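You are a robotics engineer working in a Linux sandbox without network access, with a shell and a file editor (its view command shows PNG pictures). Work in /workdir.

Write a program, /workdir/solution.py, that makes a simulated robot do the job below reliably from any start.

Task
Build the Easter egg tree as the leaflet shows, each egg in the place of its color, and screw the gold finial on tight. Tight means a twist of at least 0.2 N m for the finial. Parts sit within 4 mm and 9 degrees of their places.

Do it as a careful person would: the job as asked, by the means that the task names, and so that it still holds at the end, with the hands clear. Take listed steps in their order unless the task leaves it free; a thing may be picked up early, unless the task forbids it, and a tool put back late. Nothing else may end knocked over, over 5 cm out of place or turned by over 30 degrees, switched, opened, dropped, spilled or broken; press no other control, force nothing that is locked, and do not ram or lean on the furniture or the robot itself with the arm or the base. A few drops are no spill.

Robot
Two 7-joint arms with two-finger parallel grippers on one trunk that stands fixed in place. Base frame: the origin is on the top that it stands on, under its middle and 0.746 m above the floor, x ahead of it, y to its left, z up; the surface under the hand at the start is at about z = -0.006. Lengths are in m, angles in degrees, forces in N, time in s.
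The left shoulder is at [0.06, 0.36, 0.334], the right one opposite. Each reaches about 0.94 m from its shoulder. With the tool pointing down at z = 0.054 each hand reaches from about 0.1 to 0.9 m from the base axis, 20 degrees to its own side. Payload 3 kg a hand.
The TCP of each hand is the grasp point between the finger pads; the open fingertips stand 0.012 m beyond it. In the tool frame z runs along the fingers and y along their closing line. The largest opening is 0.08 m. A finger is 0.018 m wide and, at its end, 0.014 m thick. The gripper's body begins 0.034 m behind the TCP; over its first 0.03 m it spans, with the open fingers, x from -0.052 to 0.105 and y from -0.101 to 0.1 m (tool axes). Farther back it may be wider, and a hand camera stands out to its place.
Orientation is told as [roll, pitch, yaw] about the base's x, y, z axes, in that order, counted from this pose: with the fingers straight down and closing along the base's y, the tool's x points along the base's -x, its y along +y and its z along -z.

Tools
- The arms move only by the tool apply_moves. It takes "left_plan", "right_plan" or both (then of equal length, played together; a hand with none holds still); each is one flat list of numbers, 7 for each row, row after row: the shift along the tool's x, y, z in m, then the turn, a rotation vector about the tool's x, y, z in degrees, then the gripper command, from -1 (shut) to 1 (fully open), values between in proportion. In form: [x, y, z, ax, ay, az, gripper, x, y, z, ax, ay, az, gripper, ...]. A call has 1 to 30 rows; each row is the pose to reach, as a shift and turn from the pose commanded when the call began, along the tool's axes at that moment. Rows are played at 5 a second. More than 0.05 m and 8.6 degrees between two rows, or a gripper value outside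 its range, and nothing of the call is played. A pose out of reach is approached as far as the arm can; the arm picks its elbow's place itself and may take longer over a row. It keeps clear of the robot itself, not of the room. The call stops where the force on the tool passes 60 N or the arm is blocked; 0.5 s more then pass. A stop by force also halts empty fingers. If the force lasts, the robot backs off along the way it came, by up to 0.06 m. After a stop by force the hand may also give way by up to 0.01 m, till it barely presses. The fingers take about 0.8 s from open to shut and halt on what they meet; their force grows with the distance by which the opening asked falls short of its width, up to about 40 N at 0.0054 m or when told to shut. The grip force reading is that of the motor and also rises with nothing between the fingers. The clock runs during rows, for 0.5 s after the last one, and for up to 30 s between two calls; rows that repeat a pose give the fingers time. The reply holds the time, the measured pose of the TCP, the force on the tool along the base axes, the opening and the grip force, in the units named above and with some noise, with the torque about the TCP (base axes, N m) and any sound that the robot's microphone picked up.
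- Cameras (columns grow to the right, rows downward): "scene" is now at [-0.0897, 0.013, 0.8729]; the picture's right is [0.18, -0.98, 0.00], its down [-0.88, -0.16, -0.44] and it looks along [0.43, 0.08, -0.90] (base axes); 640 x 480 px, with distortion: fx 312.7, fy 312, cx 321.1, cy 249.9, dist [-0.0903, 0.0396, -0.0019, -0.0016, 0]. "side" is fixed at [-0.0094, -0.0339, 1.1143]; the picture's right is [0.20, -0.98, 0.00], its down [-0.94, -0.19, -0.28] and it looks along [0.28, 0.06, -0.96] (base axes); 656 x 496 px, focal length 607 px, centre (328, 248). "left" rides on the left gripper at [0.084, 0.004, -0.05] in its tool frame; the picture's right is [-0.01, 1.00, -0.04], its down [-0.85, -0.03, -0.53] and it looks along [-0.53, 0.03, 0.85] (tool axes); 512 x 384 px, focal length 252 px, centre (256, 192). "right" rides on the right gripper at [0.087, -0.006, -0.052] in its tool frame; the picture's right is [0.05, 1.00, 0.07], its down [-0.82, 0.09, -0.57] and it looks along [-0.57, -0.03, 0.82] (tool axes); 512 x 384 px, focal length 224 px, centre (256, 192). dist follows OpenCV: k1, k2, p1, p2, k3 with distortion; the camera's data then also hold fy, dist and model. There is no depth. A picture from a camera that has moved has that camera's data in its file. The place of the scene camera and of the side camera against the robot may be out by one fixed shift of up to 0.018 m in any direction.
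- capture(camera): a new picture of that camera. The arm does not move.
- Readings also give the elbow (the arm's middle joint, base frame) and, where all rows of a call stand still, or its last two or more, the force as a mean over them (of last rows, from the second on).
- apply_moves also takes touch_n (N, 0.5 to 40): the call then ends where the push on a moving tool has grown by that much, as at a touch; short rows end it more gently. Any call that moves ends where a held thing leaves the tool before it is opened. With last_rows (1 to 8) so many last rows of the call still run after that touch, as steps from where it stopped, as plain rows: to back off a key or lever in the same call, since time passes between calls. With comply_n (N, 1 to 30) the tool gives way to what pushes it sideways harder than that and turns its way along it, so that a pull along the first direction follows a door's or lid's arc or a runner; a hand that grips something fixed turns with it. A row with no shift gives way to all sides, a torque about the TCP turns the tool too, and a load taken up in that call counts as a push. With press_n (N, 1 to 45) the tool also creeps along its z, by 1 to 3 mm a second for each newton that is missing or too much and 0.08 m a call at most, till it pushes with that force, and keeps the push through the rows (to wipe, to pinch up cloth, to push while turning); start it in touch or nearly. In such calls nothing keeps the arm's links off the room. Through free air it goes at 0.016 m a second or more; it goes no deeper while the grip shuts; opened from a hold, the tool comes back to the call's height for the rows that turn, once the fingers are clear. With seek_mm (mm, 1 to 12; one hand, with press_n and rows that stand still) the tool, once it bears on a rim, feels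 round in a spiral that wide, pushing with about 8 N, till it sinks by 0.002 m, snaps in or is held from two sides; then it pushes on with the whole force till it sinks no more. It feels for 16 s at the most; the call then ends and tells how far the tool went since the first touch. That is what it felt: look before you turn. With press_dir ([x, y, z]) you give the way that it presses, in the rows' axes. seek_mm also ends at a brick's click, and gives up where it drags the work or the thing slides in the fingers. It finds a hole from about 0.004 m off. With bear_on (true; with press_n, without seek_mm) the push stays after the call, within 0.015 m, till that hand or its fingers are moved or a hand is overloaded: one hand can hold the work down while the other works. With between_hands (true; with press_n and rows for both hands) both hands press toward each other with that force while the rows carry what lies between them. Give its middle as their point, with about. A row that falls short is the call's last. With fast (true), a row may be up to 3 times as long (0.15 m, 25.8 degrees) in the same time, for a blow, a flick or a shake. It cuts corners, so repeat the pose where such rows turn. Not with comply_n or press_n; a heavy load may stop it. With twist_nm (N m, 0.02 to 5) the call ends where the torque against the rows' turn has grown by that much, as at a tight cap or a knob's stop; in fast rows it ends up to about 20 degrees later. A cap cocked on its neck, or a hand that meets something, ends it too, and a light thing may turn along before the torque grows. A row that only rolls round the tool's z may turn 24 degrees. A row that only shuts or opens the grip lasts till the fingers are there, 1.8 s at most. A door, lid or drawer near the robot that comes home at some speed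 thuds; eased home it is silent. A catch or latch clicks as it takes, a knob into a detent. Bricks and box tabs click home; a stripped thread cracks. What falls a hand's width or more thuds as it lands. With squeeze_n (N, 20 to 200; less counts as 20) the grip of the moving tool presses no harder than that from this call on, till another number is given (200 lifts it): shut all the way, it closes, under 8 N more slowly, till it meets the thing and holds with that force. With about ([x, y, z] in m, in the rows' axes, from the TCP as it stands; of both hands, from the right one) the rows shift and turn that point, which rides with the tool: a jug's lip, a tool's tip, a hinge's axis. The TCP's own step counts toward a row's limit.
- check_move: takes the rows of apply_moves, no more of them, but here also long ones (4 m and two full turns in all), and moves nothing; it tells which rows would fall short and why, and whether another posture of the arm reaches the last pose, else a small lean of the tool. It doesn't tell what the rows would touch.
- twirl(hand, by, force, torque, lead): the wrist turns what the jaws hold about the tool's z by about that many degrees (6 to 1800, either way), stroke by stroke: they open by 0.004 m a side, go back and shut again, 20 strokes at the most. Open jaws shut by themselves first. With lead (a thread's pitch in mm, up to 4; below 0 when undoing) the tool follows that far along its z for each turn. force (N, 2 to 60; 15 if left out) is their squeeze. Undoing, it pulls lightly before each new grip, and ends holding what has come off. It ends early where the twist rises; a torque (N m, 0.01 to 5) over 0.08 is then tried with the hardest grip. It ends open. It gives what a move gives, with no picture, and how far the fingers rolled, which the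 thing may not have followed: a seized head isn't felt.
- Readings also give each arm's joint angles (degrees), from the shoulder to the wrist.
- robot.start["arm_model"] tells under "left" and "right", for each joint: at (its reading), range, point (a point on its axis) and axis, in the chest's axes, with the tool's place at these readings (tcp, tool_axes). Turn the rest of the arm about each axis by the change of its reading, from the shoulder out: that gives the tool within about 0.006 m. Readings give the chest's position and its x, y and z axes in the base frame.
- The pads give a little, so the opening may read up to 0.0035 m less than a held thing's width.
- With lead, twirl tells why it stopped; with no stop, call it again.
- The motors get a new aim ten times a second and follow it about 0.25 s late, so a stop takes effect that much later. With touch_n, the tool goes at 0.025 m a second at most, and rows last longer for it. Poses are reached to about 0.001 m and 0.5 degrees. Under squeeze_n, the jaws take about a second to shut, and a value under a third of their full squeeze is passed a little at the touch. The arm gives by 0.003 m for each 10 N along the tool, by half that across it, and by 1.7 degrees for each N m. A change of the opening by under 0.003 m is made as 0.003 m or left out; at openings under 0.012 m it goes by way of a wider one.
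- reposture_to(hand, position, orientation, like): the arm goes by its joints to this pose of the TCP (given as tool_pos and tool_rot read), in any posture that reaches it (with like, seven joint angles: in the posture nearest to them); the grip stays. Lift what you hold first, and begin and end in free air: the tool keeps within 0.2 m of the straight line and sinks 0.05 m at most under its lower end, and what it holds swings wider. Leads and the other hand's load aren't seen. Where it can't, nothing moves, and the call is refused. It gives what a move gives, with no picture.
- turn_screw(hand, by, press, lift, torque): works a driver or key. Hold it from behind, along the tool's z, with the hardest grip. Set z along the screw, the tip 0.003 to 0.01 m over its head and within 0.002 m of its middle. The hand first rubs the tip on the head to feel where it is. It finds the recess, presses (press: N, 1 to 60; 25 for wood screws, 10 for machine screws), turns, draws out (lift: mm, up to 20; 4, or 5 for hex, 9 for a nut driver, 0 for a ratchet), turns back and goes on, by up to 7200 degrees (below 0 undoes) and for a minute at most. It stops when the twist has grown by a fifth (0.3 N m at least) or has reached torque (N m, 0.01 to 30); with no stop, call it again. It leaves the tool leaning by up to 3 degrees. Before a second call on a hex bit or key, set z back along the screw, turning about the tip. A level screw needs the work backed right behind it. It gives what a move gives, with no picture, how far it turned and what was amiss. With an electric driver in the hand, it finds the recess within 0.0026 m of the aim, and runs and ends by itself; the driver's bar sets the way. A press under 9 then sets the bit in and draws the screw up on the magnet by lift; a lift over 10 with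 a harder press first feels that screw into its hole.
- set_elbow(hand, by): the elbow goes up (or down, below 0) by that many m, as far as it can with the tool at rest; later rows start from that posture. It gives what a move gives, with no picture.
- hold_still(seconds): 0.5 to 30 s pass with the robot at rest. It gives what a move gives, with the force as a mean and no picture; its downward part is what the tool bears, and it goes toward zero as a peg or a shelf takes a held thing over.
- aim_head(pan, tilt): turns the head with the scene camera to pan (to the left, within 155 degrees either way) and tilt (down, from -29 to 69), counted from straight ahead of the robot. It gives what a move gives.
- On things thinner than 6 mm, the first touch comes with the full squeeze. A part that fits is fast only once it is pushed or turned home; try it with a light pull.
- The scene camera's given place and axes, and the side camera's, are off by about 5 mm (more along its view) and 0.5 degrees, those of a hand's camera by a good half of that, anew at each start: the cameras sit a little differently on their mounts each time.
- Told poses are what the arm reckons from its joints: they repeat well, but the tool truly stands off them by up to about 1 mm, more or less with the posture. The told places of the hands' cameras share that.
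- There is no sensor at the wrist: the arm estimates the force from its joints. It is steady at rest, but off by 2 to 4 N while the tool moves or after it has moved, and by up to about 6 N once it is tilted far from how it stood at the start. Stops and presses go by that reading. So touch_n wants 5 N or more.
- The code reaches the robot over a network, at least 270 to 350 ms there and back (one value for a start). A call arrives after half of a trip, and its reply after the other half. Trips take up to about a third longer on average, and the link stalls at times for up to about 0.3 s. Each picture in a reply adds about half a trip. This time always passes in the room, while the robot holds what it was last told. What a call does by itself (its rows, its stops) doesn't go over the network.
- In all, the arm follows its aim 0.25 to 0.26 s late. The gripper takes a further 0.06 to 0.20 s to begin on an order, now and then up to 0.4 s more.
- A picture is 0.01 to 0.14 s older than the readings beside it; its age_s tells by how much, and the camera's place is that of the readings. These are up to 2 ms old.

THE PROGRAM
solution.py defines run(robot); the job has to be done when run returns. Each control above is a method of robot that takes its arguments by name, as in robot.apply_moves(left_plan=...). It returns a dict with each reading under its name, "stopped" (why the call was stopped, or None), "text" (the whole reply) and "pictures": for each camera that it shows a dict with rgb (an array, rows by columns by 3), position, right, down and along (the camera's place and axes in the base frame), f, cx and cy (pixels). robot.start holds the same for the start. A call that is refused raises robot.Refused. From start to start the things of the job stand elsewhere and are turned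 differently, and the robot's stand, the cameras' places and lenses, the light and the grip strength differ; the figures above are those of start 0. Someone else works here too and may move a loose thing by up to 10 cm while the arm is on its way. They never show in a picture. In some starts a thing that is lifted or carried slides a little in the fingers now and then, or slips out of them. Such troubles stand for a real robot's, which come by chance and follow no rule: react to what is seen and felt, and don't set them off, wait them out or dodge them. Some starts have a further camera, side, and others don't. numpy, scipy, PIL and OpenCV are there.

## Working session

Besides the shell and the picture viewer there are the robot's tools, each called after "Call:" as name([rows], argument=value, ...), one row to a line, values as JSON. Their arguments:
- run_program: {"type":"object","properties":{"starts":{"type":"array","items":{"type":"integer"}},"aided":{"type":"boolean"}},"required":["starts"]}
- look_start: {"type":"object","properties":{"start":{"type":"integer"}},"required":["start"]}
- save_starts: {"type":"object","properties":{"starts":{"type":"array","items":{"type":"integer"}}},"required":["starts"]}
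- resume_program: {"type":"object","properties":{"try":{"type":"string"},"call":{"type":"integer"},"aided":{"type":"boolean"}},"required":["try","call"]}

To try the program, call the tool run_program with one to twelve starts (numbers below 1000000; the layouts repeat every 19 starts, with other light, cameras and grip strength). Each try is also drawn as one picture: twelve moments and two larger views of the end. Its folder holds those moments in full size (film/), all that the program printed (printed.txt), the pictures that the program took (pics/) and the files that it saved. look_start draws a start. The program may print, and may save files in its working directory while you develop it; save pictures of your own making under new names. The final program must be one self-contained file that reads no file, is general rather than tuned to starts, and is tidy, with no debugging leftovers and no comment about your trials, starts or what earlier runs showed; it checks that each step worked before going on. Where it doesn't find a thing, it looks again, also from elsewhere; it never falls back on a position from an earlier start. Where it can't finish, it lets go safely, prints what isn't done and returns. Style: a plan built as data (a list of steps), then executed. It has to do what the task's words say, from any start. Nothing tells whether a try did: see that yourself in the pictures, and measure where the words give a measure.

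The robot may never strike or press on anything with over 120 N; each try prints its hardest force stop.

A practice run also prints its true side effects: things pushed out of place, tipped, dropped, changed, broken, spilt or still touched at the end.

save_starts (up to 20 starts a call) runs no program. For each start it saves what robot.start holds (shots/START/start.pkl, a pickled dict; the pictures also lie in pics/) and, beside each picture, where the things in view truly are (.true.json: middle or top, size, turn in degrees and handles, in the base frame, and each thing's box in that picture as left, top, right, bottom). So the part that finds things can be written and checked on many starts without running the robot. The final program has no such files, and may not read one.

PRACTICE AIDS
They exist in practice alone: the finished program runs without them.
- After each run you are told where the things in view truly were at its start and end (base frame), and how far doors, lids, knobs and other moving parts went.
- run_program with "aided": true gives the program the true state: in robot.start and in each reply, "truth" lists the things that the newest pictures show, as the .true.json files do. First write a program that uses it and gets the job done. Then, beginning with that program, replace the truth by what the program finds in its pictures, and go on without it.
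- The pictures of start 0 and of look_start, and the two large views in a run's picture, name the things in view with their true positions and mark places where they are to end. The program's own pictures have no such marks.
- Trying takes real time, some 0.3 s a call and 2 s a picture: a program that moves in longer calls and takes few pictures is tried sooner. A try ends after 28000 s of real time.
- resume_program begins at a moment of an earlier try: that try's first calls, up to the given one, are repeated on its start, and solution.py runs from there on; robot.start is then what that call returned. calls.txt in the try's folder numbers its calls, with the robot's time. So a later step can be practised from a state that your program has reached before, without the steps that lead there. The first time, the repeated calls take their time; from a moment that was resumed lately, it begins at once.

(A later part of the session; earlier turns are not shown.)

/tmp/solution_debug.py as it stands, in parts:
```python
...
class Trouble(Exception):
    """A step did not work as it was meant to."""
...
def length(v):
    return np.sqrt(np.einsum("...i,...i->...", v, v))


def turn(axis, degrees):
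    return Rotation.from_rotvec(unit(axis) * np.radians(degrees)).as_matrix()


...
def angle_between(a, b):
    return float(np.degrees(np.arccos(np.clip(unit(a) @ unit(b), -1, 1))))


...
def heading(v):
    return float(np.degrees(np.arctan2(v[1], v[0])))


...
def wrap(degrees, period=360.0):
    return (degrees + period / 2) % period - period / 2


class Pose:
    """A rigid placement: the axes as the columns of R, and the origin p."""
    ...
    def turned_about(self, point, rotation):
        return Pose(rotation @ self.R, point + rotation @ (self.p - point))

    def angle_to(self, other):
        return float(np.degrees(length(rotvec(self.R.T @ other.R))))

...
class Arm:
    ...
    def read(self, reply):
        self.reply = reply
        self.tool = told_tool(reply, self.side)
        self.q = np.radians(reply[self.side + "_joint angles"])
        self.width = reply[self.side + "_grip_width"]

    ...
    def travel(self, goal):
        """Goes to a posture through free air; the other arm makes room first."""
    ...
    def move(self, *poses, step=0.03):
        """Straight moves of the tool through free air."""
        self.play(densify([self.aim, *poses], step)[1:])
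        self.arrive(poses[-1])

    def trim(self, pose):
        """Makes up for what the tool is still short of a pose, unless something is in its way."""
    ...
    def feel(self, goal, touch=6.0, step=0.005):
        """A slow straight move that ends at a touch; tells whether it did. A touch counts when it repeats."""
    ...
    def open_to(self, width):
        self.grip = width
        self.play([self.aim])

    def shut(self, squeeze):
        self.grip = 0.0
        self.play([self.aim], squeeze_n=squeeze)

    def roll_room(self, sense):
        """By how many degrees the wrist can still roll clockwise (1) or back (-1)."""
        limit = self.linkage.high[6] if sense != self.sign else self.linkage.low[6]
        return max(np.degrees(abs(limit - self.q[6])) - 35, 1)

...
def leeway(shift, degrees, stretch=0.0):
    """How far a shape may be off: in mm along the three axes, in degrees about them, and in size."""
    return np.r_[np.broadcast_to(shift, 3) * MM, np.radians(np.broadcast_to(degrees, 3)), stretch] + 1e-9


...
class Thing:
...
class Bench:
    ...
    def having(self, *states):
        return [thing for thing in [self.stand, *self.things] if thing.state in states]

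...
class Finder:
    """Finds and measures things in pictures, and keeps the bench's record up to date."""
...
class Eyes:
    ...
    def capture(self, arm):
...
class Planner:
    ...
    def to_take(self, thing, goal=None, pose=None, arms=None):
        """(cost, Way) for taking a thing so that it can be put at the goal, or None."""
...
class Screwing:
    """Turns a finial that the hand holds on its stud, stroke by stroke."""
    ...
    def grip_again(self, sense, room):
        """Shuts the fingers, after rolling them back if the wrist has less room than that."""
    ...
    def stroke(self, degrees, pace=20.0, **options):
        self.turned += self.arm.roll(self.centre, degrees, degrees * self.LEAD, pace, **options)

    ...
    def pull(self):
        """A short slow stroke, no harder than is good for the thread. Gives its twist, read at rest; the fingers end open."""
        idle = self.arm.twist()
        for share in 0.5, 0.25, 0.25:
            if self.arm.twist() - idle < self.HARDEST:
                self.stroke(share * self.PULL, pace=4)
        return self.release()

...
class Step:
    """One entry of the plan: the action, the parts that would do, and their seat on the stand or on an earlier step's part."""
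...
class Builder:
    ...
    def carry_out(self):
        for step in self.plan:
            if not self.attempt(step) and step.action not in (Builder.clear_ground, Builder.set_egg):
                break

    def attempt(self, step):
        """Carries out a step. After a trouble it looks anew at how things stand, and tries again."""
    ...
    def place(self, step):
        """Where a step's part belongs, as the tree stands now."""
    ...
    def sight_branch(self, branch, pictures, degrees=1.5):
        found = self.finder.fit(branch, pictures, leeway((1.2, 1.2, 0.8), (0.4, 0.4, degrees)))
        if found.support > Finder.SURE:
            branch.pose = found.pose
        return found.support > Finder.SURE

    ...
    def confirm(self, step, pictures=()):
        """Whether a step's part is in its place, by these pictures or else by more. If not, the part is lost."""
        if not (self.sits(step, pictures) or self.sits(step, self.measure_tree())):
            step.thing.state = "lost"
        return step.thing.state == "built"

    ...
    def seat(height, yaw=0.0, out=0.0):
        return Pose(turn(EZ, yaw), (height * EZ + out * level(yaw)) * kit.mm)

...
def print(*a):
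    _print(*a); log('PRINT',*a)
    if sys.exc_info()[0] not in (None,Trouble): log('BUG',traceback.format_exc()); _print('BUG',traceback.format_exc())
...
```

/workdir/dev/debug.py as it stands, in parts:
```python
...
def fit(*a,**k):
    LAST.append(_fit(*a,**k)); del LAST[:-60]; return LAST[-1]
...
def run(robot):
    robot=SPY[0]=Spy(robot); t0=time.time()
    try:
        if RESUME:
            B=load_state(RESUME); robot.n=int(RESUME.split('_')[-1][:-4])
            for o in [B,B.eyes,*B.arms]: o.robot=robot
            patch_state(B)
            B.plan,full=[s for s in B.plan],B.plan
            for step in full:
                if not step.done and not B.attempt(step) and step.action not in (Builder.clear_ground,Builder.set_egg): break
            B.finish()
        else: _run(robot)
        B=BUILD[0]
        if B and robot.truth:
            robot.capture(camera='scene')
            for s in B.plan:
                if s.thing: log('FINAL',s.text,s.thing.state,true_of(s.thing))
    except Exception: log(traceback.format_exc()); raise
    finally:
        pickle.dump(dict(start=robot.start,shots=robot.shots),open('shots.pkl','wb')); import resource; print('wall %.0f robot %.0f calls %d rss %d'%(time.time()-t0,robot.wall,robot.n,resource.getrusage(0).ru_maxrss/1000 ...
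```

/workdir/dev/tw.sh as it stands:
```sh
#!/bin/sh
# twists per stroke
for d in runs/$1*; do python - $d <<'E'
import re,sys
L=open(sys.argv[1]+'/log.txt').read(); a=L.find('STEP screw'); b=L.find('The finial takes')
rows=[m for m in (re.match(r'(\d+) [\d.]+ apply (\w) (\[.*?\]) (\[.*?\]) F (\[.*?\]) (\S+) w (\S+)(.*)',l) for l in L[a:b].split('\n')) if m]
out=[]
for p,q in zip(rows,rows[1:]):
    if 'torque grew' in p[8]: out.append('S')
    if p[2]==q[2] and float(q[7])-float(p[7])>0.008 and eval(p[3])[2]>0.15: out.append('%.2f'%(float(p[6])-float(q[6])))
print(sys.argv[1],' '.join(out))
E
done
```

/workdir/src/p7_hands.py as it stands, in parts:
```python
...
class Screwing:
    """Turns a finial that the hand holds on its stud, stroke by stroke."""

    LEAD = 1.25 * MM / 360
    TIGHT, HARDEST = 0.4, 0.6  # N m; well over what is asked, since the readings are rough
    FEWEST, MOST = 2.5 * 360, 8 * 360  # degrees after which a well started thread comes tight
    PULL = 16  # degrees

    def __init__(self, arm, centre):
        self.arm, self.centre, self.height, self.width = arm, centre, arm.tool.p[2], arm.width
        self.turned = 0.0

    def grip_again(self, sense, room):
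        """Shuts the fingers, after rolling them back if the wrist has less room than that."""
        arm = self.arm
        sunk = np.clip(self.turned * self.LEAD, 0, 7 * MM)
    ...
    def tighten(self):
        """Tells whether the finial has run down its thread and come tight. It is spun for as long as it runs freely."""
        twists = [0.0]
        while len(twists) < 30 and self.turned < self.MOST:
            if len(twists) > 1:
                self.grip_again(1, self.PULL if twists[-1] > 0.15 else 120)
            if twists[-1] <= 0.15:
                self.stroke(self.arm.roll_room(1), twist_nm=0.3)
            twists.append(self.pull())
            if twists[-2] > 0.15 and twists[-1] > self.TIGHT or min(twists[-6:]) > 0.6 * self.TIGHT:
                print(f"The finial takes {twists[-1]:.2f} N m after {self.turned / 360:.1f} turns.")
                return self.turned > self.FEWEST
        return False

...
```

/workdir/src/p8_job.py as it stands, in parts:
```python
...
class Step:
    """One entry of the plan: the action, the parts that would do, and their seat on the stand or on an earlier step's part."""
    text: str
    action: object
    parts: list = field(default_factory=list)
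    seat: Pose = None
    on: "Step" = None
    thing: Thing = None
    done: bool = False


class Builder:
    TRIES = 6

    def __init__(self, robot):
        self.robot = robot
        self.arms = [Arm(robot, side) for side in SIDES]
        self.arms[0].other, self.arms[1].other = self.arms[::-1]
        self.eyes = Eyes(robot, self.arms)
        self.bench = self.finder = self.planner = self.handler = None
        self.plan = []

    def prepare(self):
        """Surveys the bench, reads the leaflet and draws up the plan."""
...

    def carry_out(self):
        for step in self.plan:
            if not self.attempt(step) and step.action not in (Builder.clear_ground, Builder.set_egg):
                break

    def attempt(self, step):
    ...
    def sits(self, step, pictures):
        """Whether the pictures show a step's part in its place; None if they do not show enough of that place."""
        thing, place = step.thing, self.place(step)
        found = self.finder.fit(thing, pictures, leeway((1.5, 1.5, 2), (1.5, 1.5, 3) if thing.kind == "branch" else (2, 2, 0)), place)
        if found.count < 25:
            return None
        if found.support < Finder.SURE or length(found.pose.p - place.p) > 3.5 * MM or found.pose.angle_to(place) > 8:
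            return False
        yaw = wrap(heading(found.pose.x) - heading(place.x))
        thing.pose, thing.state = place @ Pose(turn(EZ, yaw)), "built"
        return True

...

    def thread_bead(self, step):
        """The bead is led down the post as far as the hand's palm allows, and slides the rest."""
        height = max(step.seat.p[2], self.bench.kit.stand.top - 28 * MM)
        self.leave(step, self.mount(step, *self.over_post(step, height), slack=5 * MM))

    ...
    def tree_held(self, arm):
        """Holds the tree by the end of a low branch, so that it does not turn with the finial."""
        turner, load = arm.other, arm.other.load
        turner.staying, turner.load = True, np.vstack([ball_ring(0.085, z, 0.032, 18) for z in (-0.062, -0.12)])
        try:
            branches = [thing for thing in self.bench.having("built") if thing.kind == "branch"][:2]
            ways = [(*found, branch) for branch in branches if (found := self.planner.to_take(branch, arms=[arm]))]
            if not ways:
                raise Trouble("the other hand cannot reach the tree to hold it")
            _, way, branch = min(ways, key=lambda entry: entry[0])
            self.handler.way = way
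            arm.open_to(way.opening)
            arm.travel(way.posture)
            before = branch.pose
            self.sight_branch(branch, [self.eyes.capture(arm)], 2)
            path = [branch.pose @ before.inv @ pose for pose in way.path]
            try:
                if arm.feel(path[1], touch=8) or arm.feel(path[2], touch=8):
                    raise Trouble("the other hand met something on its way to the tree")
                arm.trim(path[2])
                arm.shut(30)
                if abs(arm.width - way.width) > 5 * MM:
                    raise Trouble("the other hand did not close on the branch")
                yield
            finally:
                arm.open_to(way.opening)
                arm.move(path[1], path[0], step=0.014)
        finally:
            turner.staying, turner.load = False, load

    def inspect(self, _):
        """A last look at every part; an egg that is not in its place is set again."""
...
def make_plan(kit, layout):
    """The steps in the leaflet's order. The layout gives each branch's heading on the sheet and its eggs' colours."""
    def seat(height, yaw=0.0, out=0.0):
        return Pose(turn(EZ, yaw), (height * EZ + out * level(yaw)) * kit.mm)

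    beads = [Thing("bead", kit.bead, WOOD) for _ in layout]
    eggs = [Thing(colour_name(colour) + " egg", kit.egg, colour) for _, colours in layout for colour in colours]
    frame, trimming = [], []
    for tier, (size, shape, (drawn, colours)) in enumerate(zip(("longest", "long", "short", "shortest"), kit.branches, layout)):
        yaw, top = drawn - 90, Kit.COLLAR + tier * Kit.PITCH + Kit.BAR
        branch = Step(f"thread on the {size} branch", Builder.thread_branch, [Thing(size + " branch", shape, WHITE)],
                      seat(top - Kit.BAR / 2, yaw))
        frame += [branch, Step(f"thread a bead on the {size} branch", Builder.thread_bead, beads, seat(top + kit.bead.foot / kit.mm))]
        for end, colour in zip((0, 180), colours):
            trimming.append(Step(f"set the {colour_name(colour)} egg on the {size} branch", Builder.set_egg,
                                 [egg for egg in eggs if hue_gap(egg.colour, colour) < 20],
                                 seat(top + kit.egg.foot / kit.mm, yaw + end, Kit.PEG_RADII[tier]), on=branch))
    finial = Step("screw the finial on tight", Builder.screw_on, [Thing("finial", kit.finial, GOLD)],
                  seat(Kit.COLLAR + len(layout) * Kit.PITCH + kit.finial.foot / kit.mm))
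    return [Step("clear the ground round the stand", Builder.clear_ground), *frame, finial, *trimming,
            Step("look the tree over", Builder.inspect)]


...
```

```bash
cd /workdir && cat src/p5_bench.py
```

```text
# ---------------------------------------------------------------- the bench

WHITE, WOOD, GOLD = np.zeros(2), 0.13 * level(36)[:2], 0.3 * level(46)[:2]


@dataclass(eq=False)
class Thing:
    name: str
    shape: Shape
    colour: np.ndarray = None
    pose: Pose = None
    state: str = "lost"  # or "loose", "held", "built", "gone"
    missed_at: np.ndarray = None  # where a close look last failed to show it

    @property
    def kind(self):
        return self.shape.kind

    @property
    def upright(self):
        return self.pose.z[2] > 0.95

    def balls(self):
        return placed(self.pose, self.shape.balls)


class Bench:
    """What is known of the work place. The furniture is kept clear of by its distance from the mat."""

    SHEET = np.array([0.42, 0.30])
    TABLE = np.array([(-0.44, -0.61), (0.395, 0.62)])

    def __init__(self, kit, mat):
        self.sheet = mat @ Pose(turn(EY, -60) @ turn(EZ, -90), (0.183, 0, -0.004))
        self.things = []
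        self.surveyed = False
        self.lay_out(kit, mat)

    def lay_out(self, kit, mat):
        self.kit, self.mat, self.half_mat = kit, mat, np.array(Kit.MAT) * kit.mm * (0.5, 0.5, 1)
        self.stand = Thing("stand", kit.stand, pose=mat @ Pose(p=35 * kit.mm * EX), state="built")

    def ground(self):
        half = self.half_mat
        plates = [Box((-0.13, side * 0.26, -0.03), (0.14, side * 0.46, 0)) for side in (-1, 1)]
        return Obstacles([Box((-1, -1, -1), (1, 2, -half[2]), self.mat), Box(-half, half * (1, 1, 0), self.mat), *plates])

    def furniture(self):
        mm, (_, right), (far, _) = self.kit.mm, *self.TABLE
        boxes = [Box(low, high, self.mat) for low, high in (
            ((far, -1, -1), (1, 2, 2)), ((-1, -1, -1), (1, right, 2)),
            ((far - 0.225, -1, 0.645), (1, 2, 2)), ((far - 0.095, -1, 0.545), (1, 2, 2)))]
        doubt = 0 if self.surveyed else 0.02
        wide, high = self.SHEET * (0.5, 1) + (2 * doubt, 0)
        boxes.append(Box((-wide, -0.004, -0.12), (wide, high, doubt), self.sheet))
        rim = [(-wide, 0, -0.003), (-wide, high, -0.003), (wide, high, -0.003), (wide, 0, -0.003)]
        balls = [placed(self.sheet, chain(a, b, 0.005, 0.01)) for a, b in zip(rim, rim[1:])]
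        holders = [chain((-85, y, 6), (145, y, 6), 6, 7) for y in (205, 287)]
        holders += [(-115, y, 5, 6) for y in (-105, -35, 35, 105)]
        holders += [(x, y, 6, 4.5) for x in (23, 102) for y in (-182, -246, -310, -374)]
        return Obstacles(boxes, balls + [placed(self.mat, np.vstack(holders) * mm)])

    def having(self, *states):
        return [thing for thing in [self.stand, *self.things] if thing.state in states]

    def balls(self, without=()):
        return np.vstack([NO_BALLS] + [thing.balls() for thing in self.having("loose", "built") if thing not in without])

    def obstacles(self, without=(), ground=True):
        found = self.furniture() + Obstacles(balls=[self.balls(without)]) + (self.ground() if ground else Obstacles())
        if not self.surveyed:
            found += Obstacles(balls=[swollen(self.stand.balls(), 0.02)])
        if not self.surveyed or self.having("lost"):
            found += Obstacles([Box((-1, -1, -1), (1, 1, 0.05), self.mat)])
        return found

    def floor(self, points):
        """The height of the mat or the table under each point."""
        half = self.half_mat
        return self.mat.p[2] - half[2] * (np.abs(self.mat.local(points)[..., :2]) > half[:2]).any(-1)

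    def move_tree(self, stand_pose):
        change = stand_pose @ self.stand.pose.inv
        for thing in self.having("built"):
            thing.pose = change @ thing.pose


# ---------------------------------------------------------------- telling what the pictures show

class Finder:
    """Finds and measures things in pictures, and keeps the bench's record up to date."""

    SURE = 0.38  # the support from which a thing counts as seen

    def __init__(self, bench, robot_balls):
        self.bench, self.robot_balls = bench, robot_balls

    def hiders(self, without=()):
        return np.vstack([self.robot_balls, self.bench.balls(without)])

    def views_of(self, point, pictures, without=(), count=4):
        """The nearest of the pictures that have a point in plain view."""
        hiders, point = self.hiders(without), point[None]
        clear = [picture for picture in pictures
                 if picture.sees(picture.project(point))[0] and not hidden_by(hiders, picture.pose.p, point)[0]]
        return sorted(clear, key=lambda picture: length(picture.pose.p - point[0]))[:count]

    def fit(self, thing, pictures, spread, guess=None, pivot=None):
        return fit(thing.shape, guess or thing.pose, pictures, spread, thing.colour, self.hiders([thing]), pivot)

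    def measure_mat(self, pictures):
        """Gives the kit its size, and the mat and the stand their places; tells whether that worked."""
        bench = self.bench
        colour = np.median(tint(blend(pictures, lattice(bench.mat, (-0.12, -0.35), (0.12, 0.35), 0.01))[0]), axis=(0, 1))
        best, kit = Fit(bench.mat), bench.kit
        for scale in (0.96, 0.92, 1.0, 1.04, 0.88):
            found = best
            for spread in leeway((12, 12, 6), (0, 0, 1), 0.02), leeway(3, (0, 0, 0.4), 0.006):
                found = fit(Kit(scale).mat, found.pose, pictures, spread, colour)
                scale *= found.stretch
            if found.support > best.support:
                best, kit = found, Kit(scale)
        bench.lay_out(kit, best.pose)
        stand = self.fit(bench.stand, pictures, leeway((4, 4, 2), 0))
        bench.mat.p[2], bench.stand.pose = stand.pose.p[2], stand.pose
        return min(best.support, stand.support) > self.SURE

    def read_leaflet(self, pictures):
        """From the view from above: for each branch, its heading and the colours at its two ends. None if unread."""
        sheet, cell, drawn_at, shrink = self.bench.sheet, 0.8 * MM, np.array([0.103, 0.047]), 0.284 * MM
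        low = drawn_at - (0.13, 0.06)
        colours, _ = blend(self.views_of(sheet((*drawn_at, 0)), pictures, count=5), lattice(sheet, low, 2 * drawn_at - low, cell))
        colours = cv2.GaussianBlur(colours, (0, 0), 1.5)
        tints, cells = tint(colours / np.percentile(colours, 80)), np.indices(colours.shape[:2]).transpose(1, 2, 0)
        vivid = np.minimum(length(tints), 0.15)

        def shown(image, offsets):
            return np.array([resample(image, (cells + offset[:2] * shrink / cell)[..., ::-1], cv2.INTER_LINEAR,
                                      cv2.BORDER_CONSTANT) for offset in offsets])

        between = np.vstack([circle(4, phase) for phase in (0.35, 0.5, 0.65)])
        disc = shown(colours.mean(-1), between * 88).mean(0) - shown(colours.mean(-1), between * 68).mean(0)
        middle = np.unravel_index(np.argmax(disc), disc.shape)
        if disc[middle] < 0.3 * np.percentile(colours, 80):
            return None
        self.bench.sheet = sheet.shifted(sheet.x * (low[0] + middle[0] * cell - drawn_at[0]))
        layouts = [[first + 90 * (k % 2) for k in range(len(Kit.PEG_RADII))] for first in (0, 90)]
        dots = [[end * radius * level(yaw) for radius, yaw in zip(Kit.PEG_RADII, yaws) for end in (1, -1)] for yaws in layouts]
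        clearness = [shown(vivid, offsets)[:, middle[0], middle[1]] for offsets in dots]
        best = int(np.argmax(np.mean(clearness, axis=1)))
        if clearness[best].min() < 0.05:
            return None
        return list(zip(layouts[best], shown(tints, dots[best])[:, middle[0], middle[1]].reshape(-1, 2, 2)))

    def round_spots(self, pictures, height):
        """(centre, pictures of it, tint) for each round outline that no known thing accounts for."""
        bench, radius = self.bench, self.bench.kit.bead.radius
        centres = lattice(bench.mat, *bench.TABLE, 2.5 * MM)
        centres[..., 2] = bench.floor(centres) + height * bench.kit.mm
        score = roundness(pictures, centres, radius)
        peaks = (score == cv2.dilate(score, np.ones((13, 13)))) & (score > 0.15)
        found = centres[peaks][np.argsort(-score[peaks])]
        found = found[(Obstacles(balls=[bench.balls()]).gap(found) > 0.4 * radius) & (box_gap(bench.furniture().boxes, found) > -0.015)]
        views = [self.views_of(centre, pictures) for centre in found[:60]]
        return [(centre, seen, ball_colour(seen, centre, radius)) for centre, seen in zip(found, views) if seen]

    def recognise(self, shape, centre, views, colour, without=()):
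        """The way of standing or lying in which a round shape fits best at a spot."""
        hiders = self.hiders(without)

        def lying(yaw, lean):
            guess = Pose(turn(EZ, yaw) @ turn(EY, lean), centre) @ Pose(p=-shape.waist * EZ)
            return fit(shape, guess, views, leeway((3, 3, 2), (10, 10, 20)), colour, hiders)

        standing = fit(shape, Pose(p=centre - shape.waist * EZ), views, leeway((3, 3, 2.5), 0), colour, hiders)
        best = max((lying(yaw, 95) for yaw in range(0, 180 if shape.kind == "bead" else 360, 45)), key=Fit.evidence)
        best = max([best] + [lying(heading(best.pose.z) + flip, 60) for flip in (0, 180)], key=Fit.evidence)
        if abs(best.pose.z[2]) > 0.8 and standing.evidence() > 0.6 * best.evidence():
            return standing
        return max(standing, best, key=Fit.evidence)

    def find_branches(self, spots, pictures):
        """A branch shows as white round ends and a white round middle."""
        ends = [centre for centre, _, colour in spots if length(colour) < 0.06]
        for thing in [thing for thing in self.bench.having("lost") if thing.kind == "branch"]:
            radius, fits = thing.shape.peg[0], []
            for a, b in itertools.combinations(ends, 2):
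                middles = [middle for middle, span in (((a + b) / 2, 2), (a, 1), (b, 1)) if abs(length(b - a) - span * radius) < 8 * MM]
                for middle in middles:
                    guess, views = Pose(turn(EZ, heading(b - a)), middle), self.views_of(middle, pictures, count=5)
                    bar = guess(np.linspace(-radius * EX, radius * EX, 16))
                    if views and np.mean(length(tint(blend(views, bar)[0])) < 0.05) > 0.7:
                        fits += [self.fit(thing, views, leeway((3, 3, 5), (6, 3, 2)), guess @ Pose(turn(EX, roll)), guess)
                                 for roll in (0, 180)]
            found = max(fits, key=Fit.evidence, default=None)
            if found and found.support > self.SURE + 0.1:
                thing.pose, thing.state = found.pose, "loose"

    def find_round_things(self, spots):
        things = [thing for thing in self.bench.things if thing.kind != "branch"]
        lost = [thing for thing in things if thing.state == "lost"]
        taken, wanted = Obstacles(balls=[self.bench.balls()]), list(lost)
        merits, fits, furniture = np.zeros((len(lost), len(spots))), {}, self.bench.furniture().boxes
        for k, (centre, views, colour) in enumerate(spots):
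            alike = [thing for thing in things if hue_gap(thing.colour, colour) < 28 and length(colour) > 0.3 * length(thing.colour)]
            if not set(alike) & set(wanted) or taken.gap(centre[None])[0] < 6 * MM:
                continue
            fits[k] = {shape: self.recognise(shape, centre, views, colour) for shape in {thing.shape for thing in alike}}
            shape, best = max(fits[k].items(), key=lambda pair: pair[1].evidence())
            in_furniture = (box_gap(furniture, best.pose(shape.balls[:, :3])) - shape.balls[:, 3]).min() < -6 * MM
            if best.support > self.SURE and best.evidence() > 12 and not in_furniture:
                taken += Obstacles(balls=[placed(best.pose, shape.balls)])
                match = next((thing for thing in wanted if thing in alike and thing.shape is shape), None)
                wanted = [thing for thing in wanted if thing is not match]
                evidence = np.array([fits[k][thing.shape].evidence() if thing in alike else 0 for thing in lost])
                merits[:, k] = evidence * (evidence > 0.6 * best.evidence()) * evidence / best.evidence()
        for row, k in zip(*linear_sum_assignment(-merits)):
            if merits[row, k] > 0:
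                thing, found = lost[row], fits[k][lost[row].shape]
                thing.pose = found.pose
                if found.evidence() > 25 and np.sum(found.by_view > self.SURE) > 1:
                    thing.state, thing.colour = "loose", spots[k][2]

    def find_lost(self, pictures, heights=(16,)):
        """Looks for all lost things in these pictures, their middles so many mm above the floor."""
        for height in heights:
            if self.bench.having("lost"):
                spots = self.round_spots(pictures, height)
                self.find_branches(spots, pictures)
                self.find_round_things(spots)
        return not self.bench.having("lost")

    def look_again(self, thing, picture):
        """Measures a loose thing anew; it is lost if the picture does not show it. Tells whether it is still there."""
        degrees = 1 if thing.kind == "branch" else 0 if thing.upright else (0.7, 0.7, 3)
        found = max((self.fit(thing, [picture], leeway((mm, mm, 0.8), degrees)) for mm in (3, 1)), key=Fit.evidence)
        overlooked_before = thing.missed_at is not None and length(thing.pose.p - thing.missed_at) < 4 * MM
        if found.support > self.SURE:
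            thing.pose = found.pose
        elif not overlooked_before or found.support < self.SURE / 2:
            thing.state, thing.missed_at = "lost", thing.pose.p
        return thing.state == "loose"

    def check_neighbours(self, thing, picture):
        """Notices when things near this one are no longer where they were."""
        for other in self.bench.having("loose"):
            if other is not thing and length(other.pose.p - picture.pose.p) < 0.25 and self.views_of(other.pose.p, [picture], [other]):
                found = self.fit(other, [picture], leeway(2, 1))
                if found.count > 40 and found.support < 0.25:
                    other.state = "lost"

    def in_hand(self, thing, picture, tool):
        """Measures how a thing sits in the fingers, and blanks it out of the picture. Tells whether it was made out."""
        pivot = Pose(tool.R, tool.p if thing.kind == "branch" else thing.pose(thing.shape.waist * EZ))
        colour = None if thing.kind == "branch" else thing.colour
        found = fit(thing.shape, thing.pose, [picture], leeway((1, 0.3, 0.7), (0.4, 0.7, 0.4)), colour, pivot=pivot)
        degrees, pitches = (2, 7, 2), (-42, -21, 0, 21, 42)
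        if thing.kind == "branch":
            degrees, pitches = (1, 4, 0.5), (-26, -16, -6, 0, 6, 16)
        elif thing.kind != "bead" and angle_between(thing.pose.z, picture.pose.p - pivot.p) < 25:
            degrees, pitches = 0.5, (0,)  # seen from its tip, it shows nothing of how it is turned
        guesses = [thing.pose.turned_about(pivot.p, turn(tool.y, pitch)).shifted(tool.R @ (x, 0, z) * MM)
                   for pitch in pitches for x, z in ((0, 0), (5, 0), (-5, 0), (0, 5))]
        guesses.append(tool @ squared(thing.shape, tool.inv @ thing.pose))
        fits = [fit(thing.shape, guess, [picture], leeway((2.5, 0.4, 2.5), degrees), colour, pivot=pivot) for guess in guesses]
        better = [slid for slid in fits if slid.support - found.support > 0.05 + min(slid.pose.angle_to(thing.pose), 24) / 200]
        found = max(better, key=Fit.evidence, default=found)
        if found.support > self.SURE:
            thing.pose = found.pose
        for _, piece in thing.shape.pieces:
            points = thing.pose(piece)
            picture.cover(points[picture.pose.local(points)[:, 2] > 0.01])
        return found.support > self.SURE
```

```bash
cd /workdir && python - <<'E'
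import re,glob
for d in sorted(glob.glob('runs/039*')+glob.glob('runs/040*')):
    L=open(d+'/log.txt').read()
    for m in re.finditer(r'==== STEP thread on the (\w+) branch(.*?)==== (done|FAILED)([^\n]*)',L,re.S):
        rows=[r for r in (re.match(r'(\d+) [\d.]+ apply (\w) (\[.*?\]) (\[.*?\]) F (\[.*?\]) (\S+) w (\S+)(.*)',l) for l in m[2].split('\n')) if r]
        for p,q in list(zip(rows,rows[1:]))[::-1]:
            if float(q[7])-float(p[7])>0.004:
                print(d[5:],m[1],p[1],p[2],p[4],p[5],p[6],'T' if 'touch' in p[8] else '-','->',q[5],q[6],[round(1000*(b-a),1) for a,b in zip(eval(p[3]),eval(q[3]))],m[4].split('yaw')[-1]); break
E
```

```text
039_start57 longest 112 r [0.1, -14.8, 91.2] [-2.9, -2.7, 5.2] 0.36 - -> [-1.9, -0.2, 0.9] 0.25 [0.1, 0.1, 0.0]  -88.6/92.0
039_start57 long 164 l [-1.5, -20.6, -177.2] [1.1, -1.0, 6.1] 0.21 - -> [1.0, 0.8, 0.9] 0.1 [0.0, 0.2, -0.2]  2.5/3.0
039_start57 short 218 r [0.9, -20.6, 91.2] [-1.5, -1.8, 3.9] 0.29 - -> [-0.8, -1.3, -0.1] 0.21 [0.0, -0.1, -0.1]  -89.6/90.0
039_start57 shortest 269 r [1.0, -19.6, -178.2] [-1.2, -1.6, 4.1] 0.14 - -> [-0.8, -0.6, 0.2] 0.12 [0.0, -0.1, -0.1]  1.8/-178.0
039_start58 longest 87 l [0.1, -10.2, -94.6] [2.0, -1.2, 4.2] -0.08 - -> [2.8, -0.6, 2.0] -0.08 [0.0, 0.0, -1.0]  -94.9/85.0
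039_start58 long 138 l [0.2, -9.9, 175.3] [1.3, 1.3, 7.0] 0.1 - -> [0.3, 0.7, 1.6] 0.12 [-0.1, 0.1, -0.3]  -5.0/-5.0
039_start58 short 190 r [-0.3, -20.6, 85.1] [-0.2, -0.9, 3.2] -0.04 - -> [0.8, -1.0, 0.7] 0.13 [0.2, 0.1, -1.9]  -95.0/85.0
039_start58 shortest 242 l [-0.5, -20.3, -6.0] [0.3, -0.6, 8.1] -0.02 - -> [1.4, -0.7, 1.5] 0.0 [-0.2, 0.0, 0.1]  -5.5/174.0
039_start59 longest 103 r [2.9, -10.3, 91.1] [-0.8, -1.6, 3.6] 0.37 - -> [0.7, -0.4, -0.1] 0.23 [0.1, 0.0, -0.1]  -88.4/92.0
039_start59 long 150 l [-0.2, -10.8, 1.8] [-2.4, 1.8, 6.0] 0.17 - -> [-0.5, 0.9, 0.8] 0.1 [-0.1, -0.1, -0.1]  1.6/2.0
039_start59 short 204 l [-2.5, -20.3, -87.4] [-2.8, -1.5, 5.3] -0.04 - -> [-1.4, -2.3, 0.4] 0.06 [0.0, 0.1, -0.1]  -88.4/92.0
039_start59 shortest 261 l [-0.3, -28.6, -178.9] [-1.7, 0.2, 6.9] -0.03 - -> [-0.7, -0.3, 1.0] 0.02 [0.0, 0.0, -0.1]  1.4/1.0
039_start60 longest 112 l [-5.0, -10.2, -96.0] [-2.4, 1.0, 3.9] -0.2 - -> [0.0, -0.1, 0.9] 0.02 [0.0, 0.1, 0.0]  -96.7/83.0
039_start60 long 165 l [0.8, -20.2, 172.3] [-0.9, 1.4, 9.0] -0.03 - -> [-0.3, 0.7, 1.8] -0.04 [-0.1, -0.2, 0.0]  -7.2/-7.0
039_start60 short 217 l [0.4, -21.0, -97.8] [-3.3, -2.5, 7.7] -0.17 - -> [-0.3, -0.6, 0.9] 0.0 [-0.2, -0.2, -0.2]  -97.7/82.0
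039_start60 shortest 272 l [-0.4, -20.4, -7.0] [-1.7, 1.3, 6.2] 0.11 - -> [-0.4, 0.4, 1.0] 0.1 [-0.1, 0.1, 0.0]  -6.6/-7.0
039_start62 longest 137 r [1.0, -10.7, 95.8] [0.6, -0.1, 3.2] 0.11 - -> [-0.5, 0.5, 0.4] 0.1 [-0.6, 0.3, -1.1]  -84.0/96.0
039_start62 long 191 l [1.1, -10.4, 6.1] [-1.3, 1.0, 5.1] 0.01 - -> [0.5, 0.3, 1.6] -0.06 [0.0, 0.0, -0.1]  6.5/-174.0
039_start63 longest 111 r [0.2, 0.0, 94.8] [-1.6, 0.7, 2.8] -0.02 - -> [0.0, -0.9, 0.4] -0.03 [0.0, -0.9, -1.0]  -84.9/95.0
039_start63 long 159 l [0.2, -20.6, -175.3] [-0.7, -1.6, 4.5] -0.04 - -> [-0.4, -1.8, 0.3] -0.03 [0.1, 0.1, 0.0]  4.9/5.0
039_start63 short 208 r [-0.3, -20.3, 95.2] [-1.7, -0.9, 4.5] 0.08 - -> [0.1, -0.3, 0.1] 0.03 [0.0, -0.2, -0.1]  -84.6/95.0
039_start63 shortest 263 l [1.0, -20.5, -175.3] [-3.0, 1.5, 5.6] 0.17 - -> [-1.6, 0.7, 0.1] 0.14 [0.0, 0.1, 0.1]  5.2/5.0
040_start62 longest 165 r [0.3, -10.5, 96.3] [1.0, -0.9, 3.4] 0.19 - -> [0.1, 0.2, -0.8] 0.02 [0.0, 0.5, -1.1]  -83.7/96.0
040_start62 long 217 l [1.3, -20.5, -174.4] [-0.2, 1.0, 3.6] 0.13 - -> [0.1, 0.5, -1.8] 0.2 [0.2, 0.0, -0.1]  6.4/6.0
040_start62 short 271 r [-1.0, -30.5, 97.0] [-1.1, 2.1, 6.6] 0.09 - -> [0.0, 0.2, -0.1] 0.07 [-0.1, 0.0, -0.1]  -83.3/97.0
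040_start62 shortest 323 r [0.5, -20.3, -173.4] [-3.2, 3.2, 7.5] 0.06 - -> [-1.9, 2.2, 0.7] 0.09 [-0.1, -0.3, -0.1]  6.3/-174.0
040_start64 longest 112 r [2.9, -9.4, 86.0] [-1.7, -2.6, 2.3] 0.48 - -> [1.3, -0.9, -0.6] 0.27 [0.0, 0.0, -0.1]  -90.6/89.0
040_start64 long 165 l [0.2, -10.4, -4.4] [-0.4, 0.0, 2.8] -0.14 - -> [-0.5, 2.0, 1.1] 0.08 [0.3, 0.6, -1.5]  -4.6/175.0
040_start64 short 216 l [-0.6, -30.7, -94.1] [-1.1, -1.1, 5.2] 0.23 - -> [-0.8, -1.5, 0.1] 0.23 [0.0, 0.1, 0.1]  -94.6/85.0
040_start64 shortest 271 l [0.2, -22.3, -4.2] [-0.6, 1.9, 7.8] -0.08 - -> [0.6, 2.4, 0.7] -0.1 [-0.1, 0.2, 0.1]  -4.2/176.0
040_start65 longest 169 l [0.0, -10.2, -92.0] [1.3, 1.7, 4.2] -0.03 - -> [1.4, -0.4, 1.3] 0.03 [-0.2, 0.2, -0.9]  -92.2/88.0
040_start65 long 219 l [0.1, -11.0, -1.8] [-1.0, 1.3, 5.3] 0.08 - -> [0.3, 0.8, 0.1] 0.0 [-0.1, 0.1, -0.2]  -1.8/178.0
040_start65 short 275 l [-1.4, -20.3, -91.5] [1.0, -0.5, 3.4] 0.07 - -> [1.4, -0.5, 0.6] -0.04 [-0.3, 0.2, -1.3]  -92.1/-92.0
040_start65 shortest 330 l [0.2, -20.2, 177.6] [-1.5, 0.8, 5.5] -0.07 - -> [1.5, -0.3, -0.3] -0.14 [-0.2, 0.1, 0.0]  -2.2/-2.0
040_start80 longest 140 r [-1.8, -10.4, 97.0] [-0.7, -1.9, 8.0] 0.14 - -> [-0.6, -0.7, 1.6] 0.0 [-0.1, 0.1, -0.2]  -83.1/97.0
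040_start80 long 191 l [0.6, -10.6, 6.2] [-5.4, 1.2, 3.6] 0.25 - -> [-0.2, 0.8, -0.3] 0.17 [0.1, -0.1, 0.0]  6.3/-174.0
040_start80 short 241 r [3.6, -19.9, 95.0] [-1.1, -1.2, 5.0] 0.0 - -> [-0.9, -0.9, 2.7] 0.08 [0.1, 0.1, -0.1]  -83.5/-84.0
040_start80 shortest 295 l [0.7, -20.3, -173.6] [0.1, 0.4, 5.6] -0.01 - -> [1.4, -0.6, 0.3] 0.0 [-0.2, 0.1, 0.1]  6.8/-173.0
040_start81 longest 158 r [2.7, -9.8, 95.9] [0.3, 1.4, 5.1] 0.1 - -> [0.1, 0.5, 2.4] 0.11 [0.2, 0.2, -1.2]  -83.6/96.0
040_start81 long 208 l [-0.5, -20.5, -174.3] [-1.5, 0.0, 4.1] 0.26 - -> [0.1, -0.1, -0.9] 0.28 [0.0, 0.0, -0.2]  6.1/6.0
040_start81 short 266 r [-0.4, -30.7, 96.4] [1.5, -1.0, 9.4] 0.25 - -> [2.4, 0.0, 3.9] 0.2 [0.0, 0.0, -0.1]  -83.8/96.0
040_start81 shortest 312 r [0.2, -19.8, -173.7] [0.3, -0.2, 8.1] -0.03 - -> [0.8, 0.5, 3.4] -0.03 [-0.1, -0.1, 0.0]  6.2/-174.0
040_start83 longest 112 r [2.0, -10.3, 85.6] [-1.7, -1.7, 3.6] 0.04 - -> [-0.8, -1.0, -0.6] -0.02 [0.1, 0.2, -0.1]  -94.0/86.0
040_start83 long 162 l [-1.3, -10.3, -3.8] [0.6, 0.1, 2.5] -0.02 - -> [1.2, -0.5, 0.1] -0.08 [0.0, -0.1, -2.1]  -4.1/176.0
040_start83 short 210 l [-3.1, -20.2, -93.3] [0.4, 1.6, 5.3] -0.19 - -> [1.2, 0.9, 1.1] -0.16 [0.0, 0.1, 0.0]  -94.2/86.0
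040_start83 shortest 267 l [-0.3, -19.9, 175.4] [-2.5, 0.6, 7.3] -0.22 - -> [1.6, 0.4, 0.9] -0.15 [-0.6, 0.2, -0.1]  -11.8/-14.0
```

```bash
cd /workdir && cat > /tmp/e1.py <<'E'
from dev.ed import sub
sub('''    def carry_out(self):
        for step in self.plan:
            if not self.attempt(step) and step.action not in (Builder.clear_ground, Builder.set_egg):
                break
''','''    def carry_out(self):
        for step in self.plan:
            if not self.attempt(step) and step.vital:
                break
''')
sub('''    on: "Step" = None
    thing: Thing = None
''','''    on: "Step" = None
    vital: bool = False  # whether the later steps depend on it
    thing: Thing = None
''')
sub('''        found = self.finder.fit(thing, pictures, leeway((1.5, 1.5, 2), (1.5, 1.5, 3) if thing.kind == "branch" else (2, 2, 0)), place)
        if found.count < 25:
            return None
        if found.support < Finder.SURE or length(found.pose.p - place.p) > 3.5 * MM or found.pose.angle_to(place) > 8:
            return False
''','''        degrees, yaws = ((1.5, 1.5, 3), range(-30, 31, 5)) if thing.kind == "branch" else ((2, 2, 0), [0])
        found = max((self.finder.fit(thing, pictures, leeway((1.5, 1.5, 2), degrees), place @ Pose(turn(EZ, yaw))) for yaw in yaws),
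                    key=Fit.evidence)
        if found.count < 25:
            return None
        if found.support < Finder.SURE or length(found.pose.p - place.p) > 3.5 * MM or angle_between(found.pose.z, place.z) > 8:
            return False
''')
sub('''    def thread_bead(self, step):
''','''    def straighten(self, step):
        """Turns a branch back that has swung on the post as it was let go."""
        def askew():
            return wrap(heading(self.place(step.on).x) - heading(branch.pose.x), 180)

        branch = step.on.thing
        if abs(askew()) > self.SQUARE:
            with self.branch_held([branch], self.arms) as arm:
                arm.feel(arm.aim.turned_about(branch.pose.p, turn(EZ, askew())), touch=8)
            if not self.confirm(step.on, [self.eyes.capture(arm)]):
                step.on.done = False
                self.attempt(step.on)
            if abs(askew()) > self.SQUARE:
                raise Trouble(f"the {branch.name} is still {abs(askew()):.0f} degrees askew")

    def thread_bead(self, step):
''')
sub('''    TRIES = 6

''','''    TRIES = 6
    SQUARE = 2.2  # degrees within which a branch counts as straight

''')
sub('''        try:
            branches = [thing for thing in self.bench.having("built") if thing.kind == "branch"][:2]
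            ways = [(*found, branch) for branch in branches if (found := self.planner.to_take(branch, arms=[arm]))]
            if not ways:
                raise Trouble("the other hand cannot reach the tree to hold it")
            _, way, branch = min(ways, key=lambda entry: entry[0])
            self.handler.way = way
            arm.open_to(way.opening)
            arm.travel(way.posture)
            before = branch.pose
            self.sight_branch(branch, [self.eyes.capture(arm)], 2)
            path = [branch.pose @ before.inv @ pose for pose in way.path]
            try:
                if arm.feel(path[1], touch=8) or arm.feel(path[2], touch=8):
                    raise Trouble("the other hand met something on its way to the tree")
                arm.trim(path[2])
                arm.shut(30)
                if abs(arm.width - way.width) > 5 * MM:
                    raise Trouble("the other hand did not close on the branch")
                yield
            finally:
                arm.open_to(way.opening)
                arm.move(path[1], path[0], step=0.014)
        finally:
            turner.staying, turner.load = False, load
''','''        try:
            with self.branch_held([thing for thing in self.bench.having("built") if thing.kind == "branch"][:2], [arm]):
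                yield
        finally:
            turner.staying, turner.load = False, load

    @contextmanager
    def branch_held(self, branches, arms):
        """Grips whichever of these branches on the tree is easiest to get at. Gives the arm."""
        ways = [(*found, branch) for branch in branches if (found := self.planner.to_take(branch, arms=arms))]
        if not ways:
            raise Trouble("no free hand can reach the branch to hold it")
        _, way, branch = min(ways, key=lambda entry: entry[0])
        arm, before, self.handler.way = way.arm, branch.pose, way
        arm.open_to(way.opening)
        arm.travel(way.posture)
        self.sight_branch(branch, [self.eyes.capture(arm)], 2)
        start, near, grip = (branch.pose @ before.inv @ pose for pose in way.path)
        try:
            if arm.feel(near, touch=8) or arm.feel(grip, touch=8):
                raise Trouble(f"the hand met something on its way to the {branch.name}")
            arm.trim(grip)
            arm.shut(30)
            if abs(arm.width - way.width) > 5 * MM:
                raise Trouble(f"the fingers did not close on the {branch.name}")
            yield arm
            start, near = (arm.aim @ grip.inv @ pose for pose in (start, near))
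        finally:
            arm.open_to(way.opening)
            arm.move(near, start, step=0.014)
''')
sub('''        yaw, top = drawn - 90, Kit.COLLAR + tier * Kit.PITCH + Kit.BAR
        branch = Step(f"thread on the {size} branch", Builder.thread_branch, [Thing(size + " branch", shape, WHITE)],
                      seat(top - Kit.BAR / 2, yaw))
        frame += [branch, Step(f"thread a bead on the {size} branch", Builder.thread_bead, beads, seat(top + kit.bead.foot / kit.mm))]
''','''        yaw, top = drawn - 90 + Screwing.DRAGS[tier], Kit.COLLAR + tier * Kit.PITCH + Kit.BAR
        branch = Step(f"thread on the {size} branch", Builder.thread_branch, [Thing(size + " branch", shape, WHITE)],
                      seat(top - Kit.BAR / 2, yaw), vital=True)
        frame += [branch, Step(f"straighten the {size} branch", Builder.straighten, on=branch),
                  Step(f"thread a bead on the {size} branch", Builder.thread_bead, beads, seat(top + kit.bead.foot / kit.mm), vital=True)]
''')
sub('''                  seat(Kit.COLLAR + len(layout) * Kit.PITCH + kit.finial.foot / kit.mm))
''','''                  seat(Kit.COLLAR + len(layout) * Kit.PITCH + kit.finial.foot / kit.mm), vital=True)
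''')
sub('''    TIGHT, HARDEST = 0.4, 0.6  # N m; well over what is asked, since the readings are rough
    FEWEST, MOST = 2.5 * 360, 8 * 360  # degrees after which a well started thread comes tight
    PULL = 16  # degrees
''','''    FREE, TIGHT, HARDEST = 0.15, 0.3, 0.7  # N m; tight is more than is asked, since the readings are rough
    FEWEST, MOST = 2.5 * 360, 8 * 360  # degrees after which a well started thread comes tight
    PULL, PULLS = 16, 10  # degrees of a slow stroke, and how many of them draw the stack together
    DRAGS = (-0.5, 0.5, 1.5, 2.5)  # degrees by which each branch is set ahead, as tightening drags it round on the stand
''')
sub('''        while len(twists) < 30 and self.turned < self.MOST:
            if len(twists) > 1:
                self.grip_again(1, self.PULL if twists[-1] > 0.15 else 120)
            if twists[-1] <= 0.15:
                self.stroke(self.arm.roll_room(1), twist_nm=0.3)
            twists.append(self.pull())
            if twists[-2] > 0.15 and twists[-1] > self.TIGHT or min(twists[-6:]) > 0.6 * self.TIGHT:
''','''        while len(twists) < 45 and self.turned < self.MOST:
            if len(twists) > 1:
                self.grip_again(1, self.PULL if twists[-1] > self.FREE else 120)
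            if twists[-1] <= self.FREE:
                self.stroke(self.arm.roll_room(1), twist_nm=self.TIGHT)
            twists.append(self.pull())
            drawn = sum(twist > self.FREE for twist in twists[-self.PULLS - 2:]) >= self.PULLS
            firm = twists[-1] > self.TIGHT or min(twists[-6:]) > 0.8 * self.TIGHT
            if drawn and firm or min(twists[-2:]) > self.HARDEST:
''')
E
python /tmp/e1.py 2>&1 || (cp /tmp/e1.py dev/e_tmp.py && python -m dev.e_tmp); sed -i 's/and step.action not in (Builder.clear_ground,Builder.set_egg)/and step.vital/' dev/debug.py; grep -n "vital" src/*.py dev/*.py | cut -c1-150; dev/tw.sh 040; dev/tw.sh 039
```

```text
src/p8_job.py:12:    vital: bool = False  # whether the later steps depend on it
src/p8_job.py:42:            if not self.attempt(step) and step.vital:
src/p8_job.py:284:                      seat(top - Kit.BAR / 2, yaw), vital=True)
src/p8_job.py:286:                  Step(f"thread a bead on the {size} branch", Builder.thread_bead, beads, seat(top + kit.bead.foot / kit.mm), vital=
src/p8_job.py:292:                  seat(Kit.COLLAR + len(layout) * Kit.PITCH + kit.finial.foot / kit.mm), vital=True)
dev/debug.py:61:                if not step.done and not B.attempt(step) and step.vital: break
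runs/040_start62 -0.03 0.00 -0.07 0.00 0.00 -0.08 0.03 S 0.25 0.33 0.34 0.33 0.37 0.47
runs/040_start64 -0.02 0.02 0.02 -0.02 0.02 0.04 S 0.16 0.16 0.18 0.27 0.92
runs/040_start65 0.01 -0.02 0.01 0.01 0.01 -0.01 0.04 S 0.28 0.33 0.34 0.39 0.55
runs/040_start80 -0.03 0.01 0.00 -0.01 0.03 -0.03 0.03 S 0.36 0.45
runs/040_start81 0.05 0.07 S 0.01 0.00 0.06 0.01 -0.01 S 0.28 0.32 0.39 0.45
runs/040_start83 -0.06 0.02 0.03 0.07 0.10 0.29 0.08 S 0.13 S 0.39 0.48
runs/039_start57 0.03 0.01 0.02 0.02 -0.02 -0.01 0.20 0.26 0.28 0.34 0.49
runs/039_start58 0.02 -0.01 -0.03 0.06 0.00 S 0.37 0.39 0.43
runs/039_start59 -0.02 0.02 -0.01 -0.02 -0.03 -0.02 -0.02 0.33 0.38 0.37 0.30 0.59
runs/039_start60 -0.05 0.01 -0.02 -0.01 -0.03 0.00 S 0.17 0.20 0.20 0.37 0.40 0.38 0.57
runs/039_start62 
runs/039_start63 -0.14 0.02 -0.04 -0.01 0.05 0.00 -0.12 -0.01 S 0.35 0.37 0.35 0.55
```

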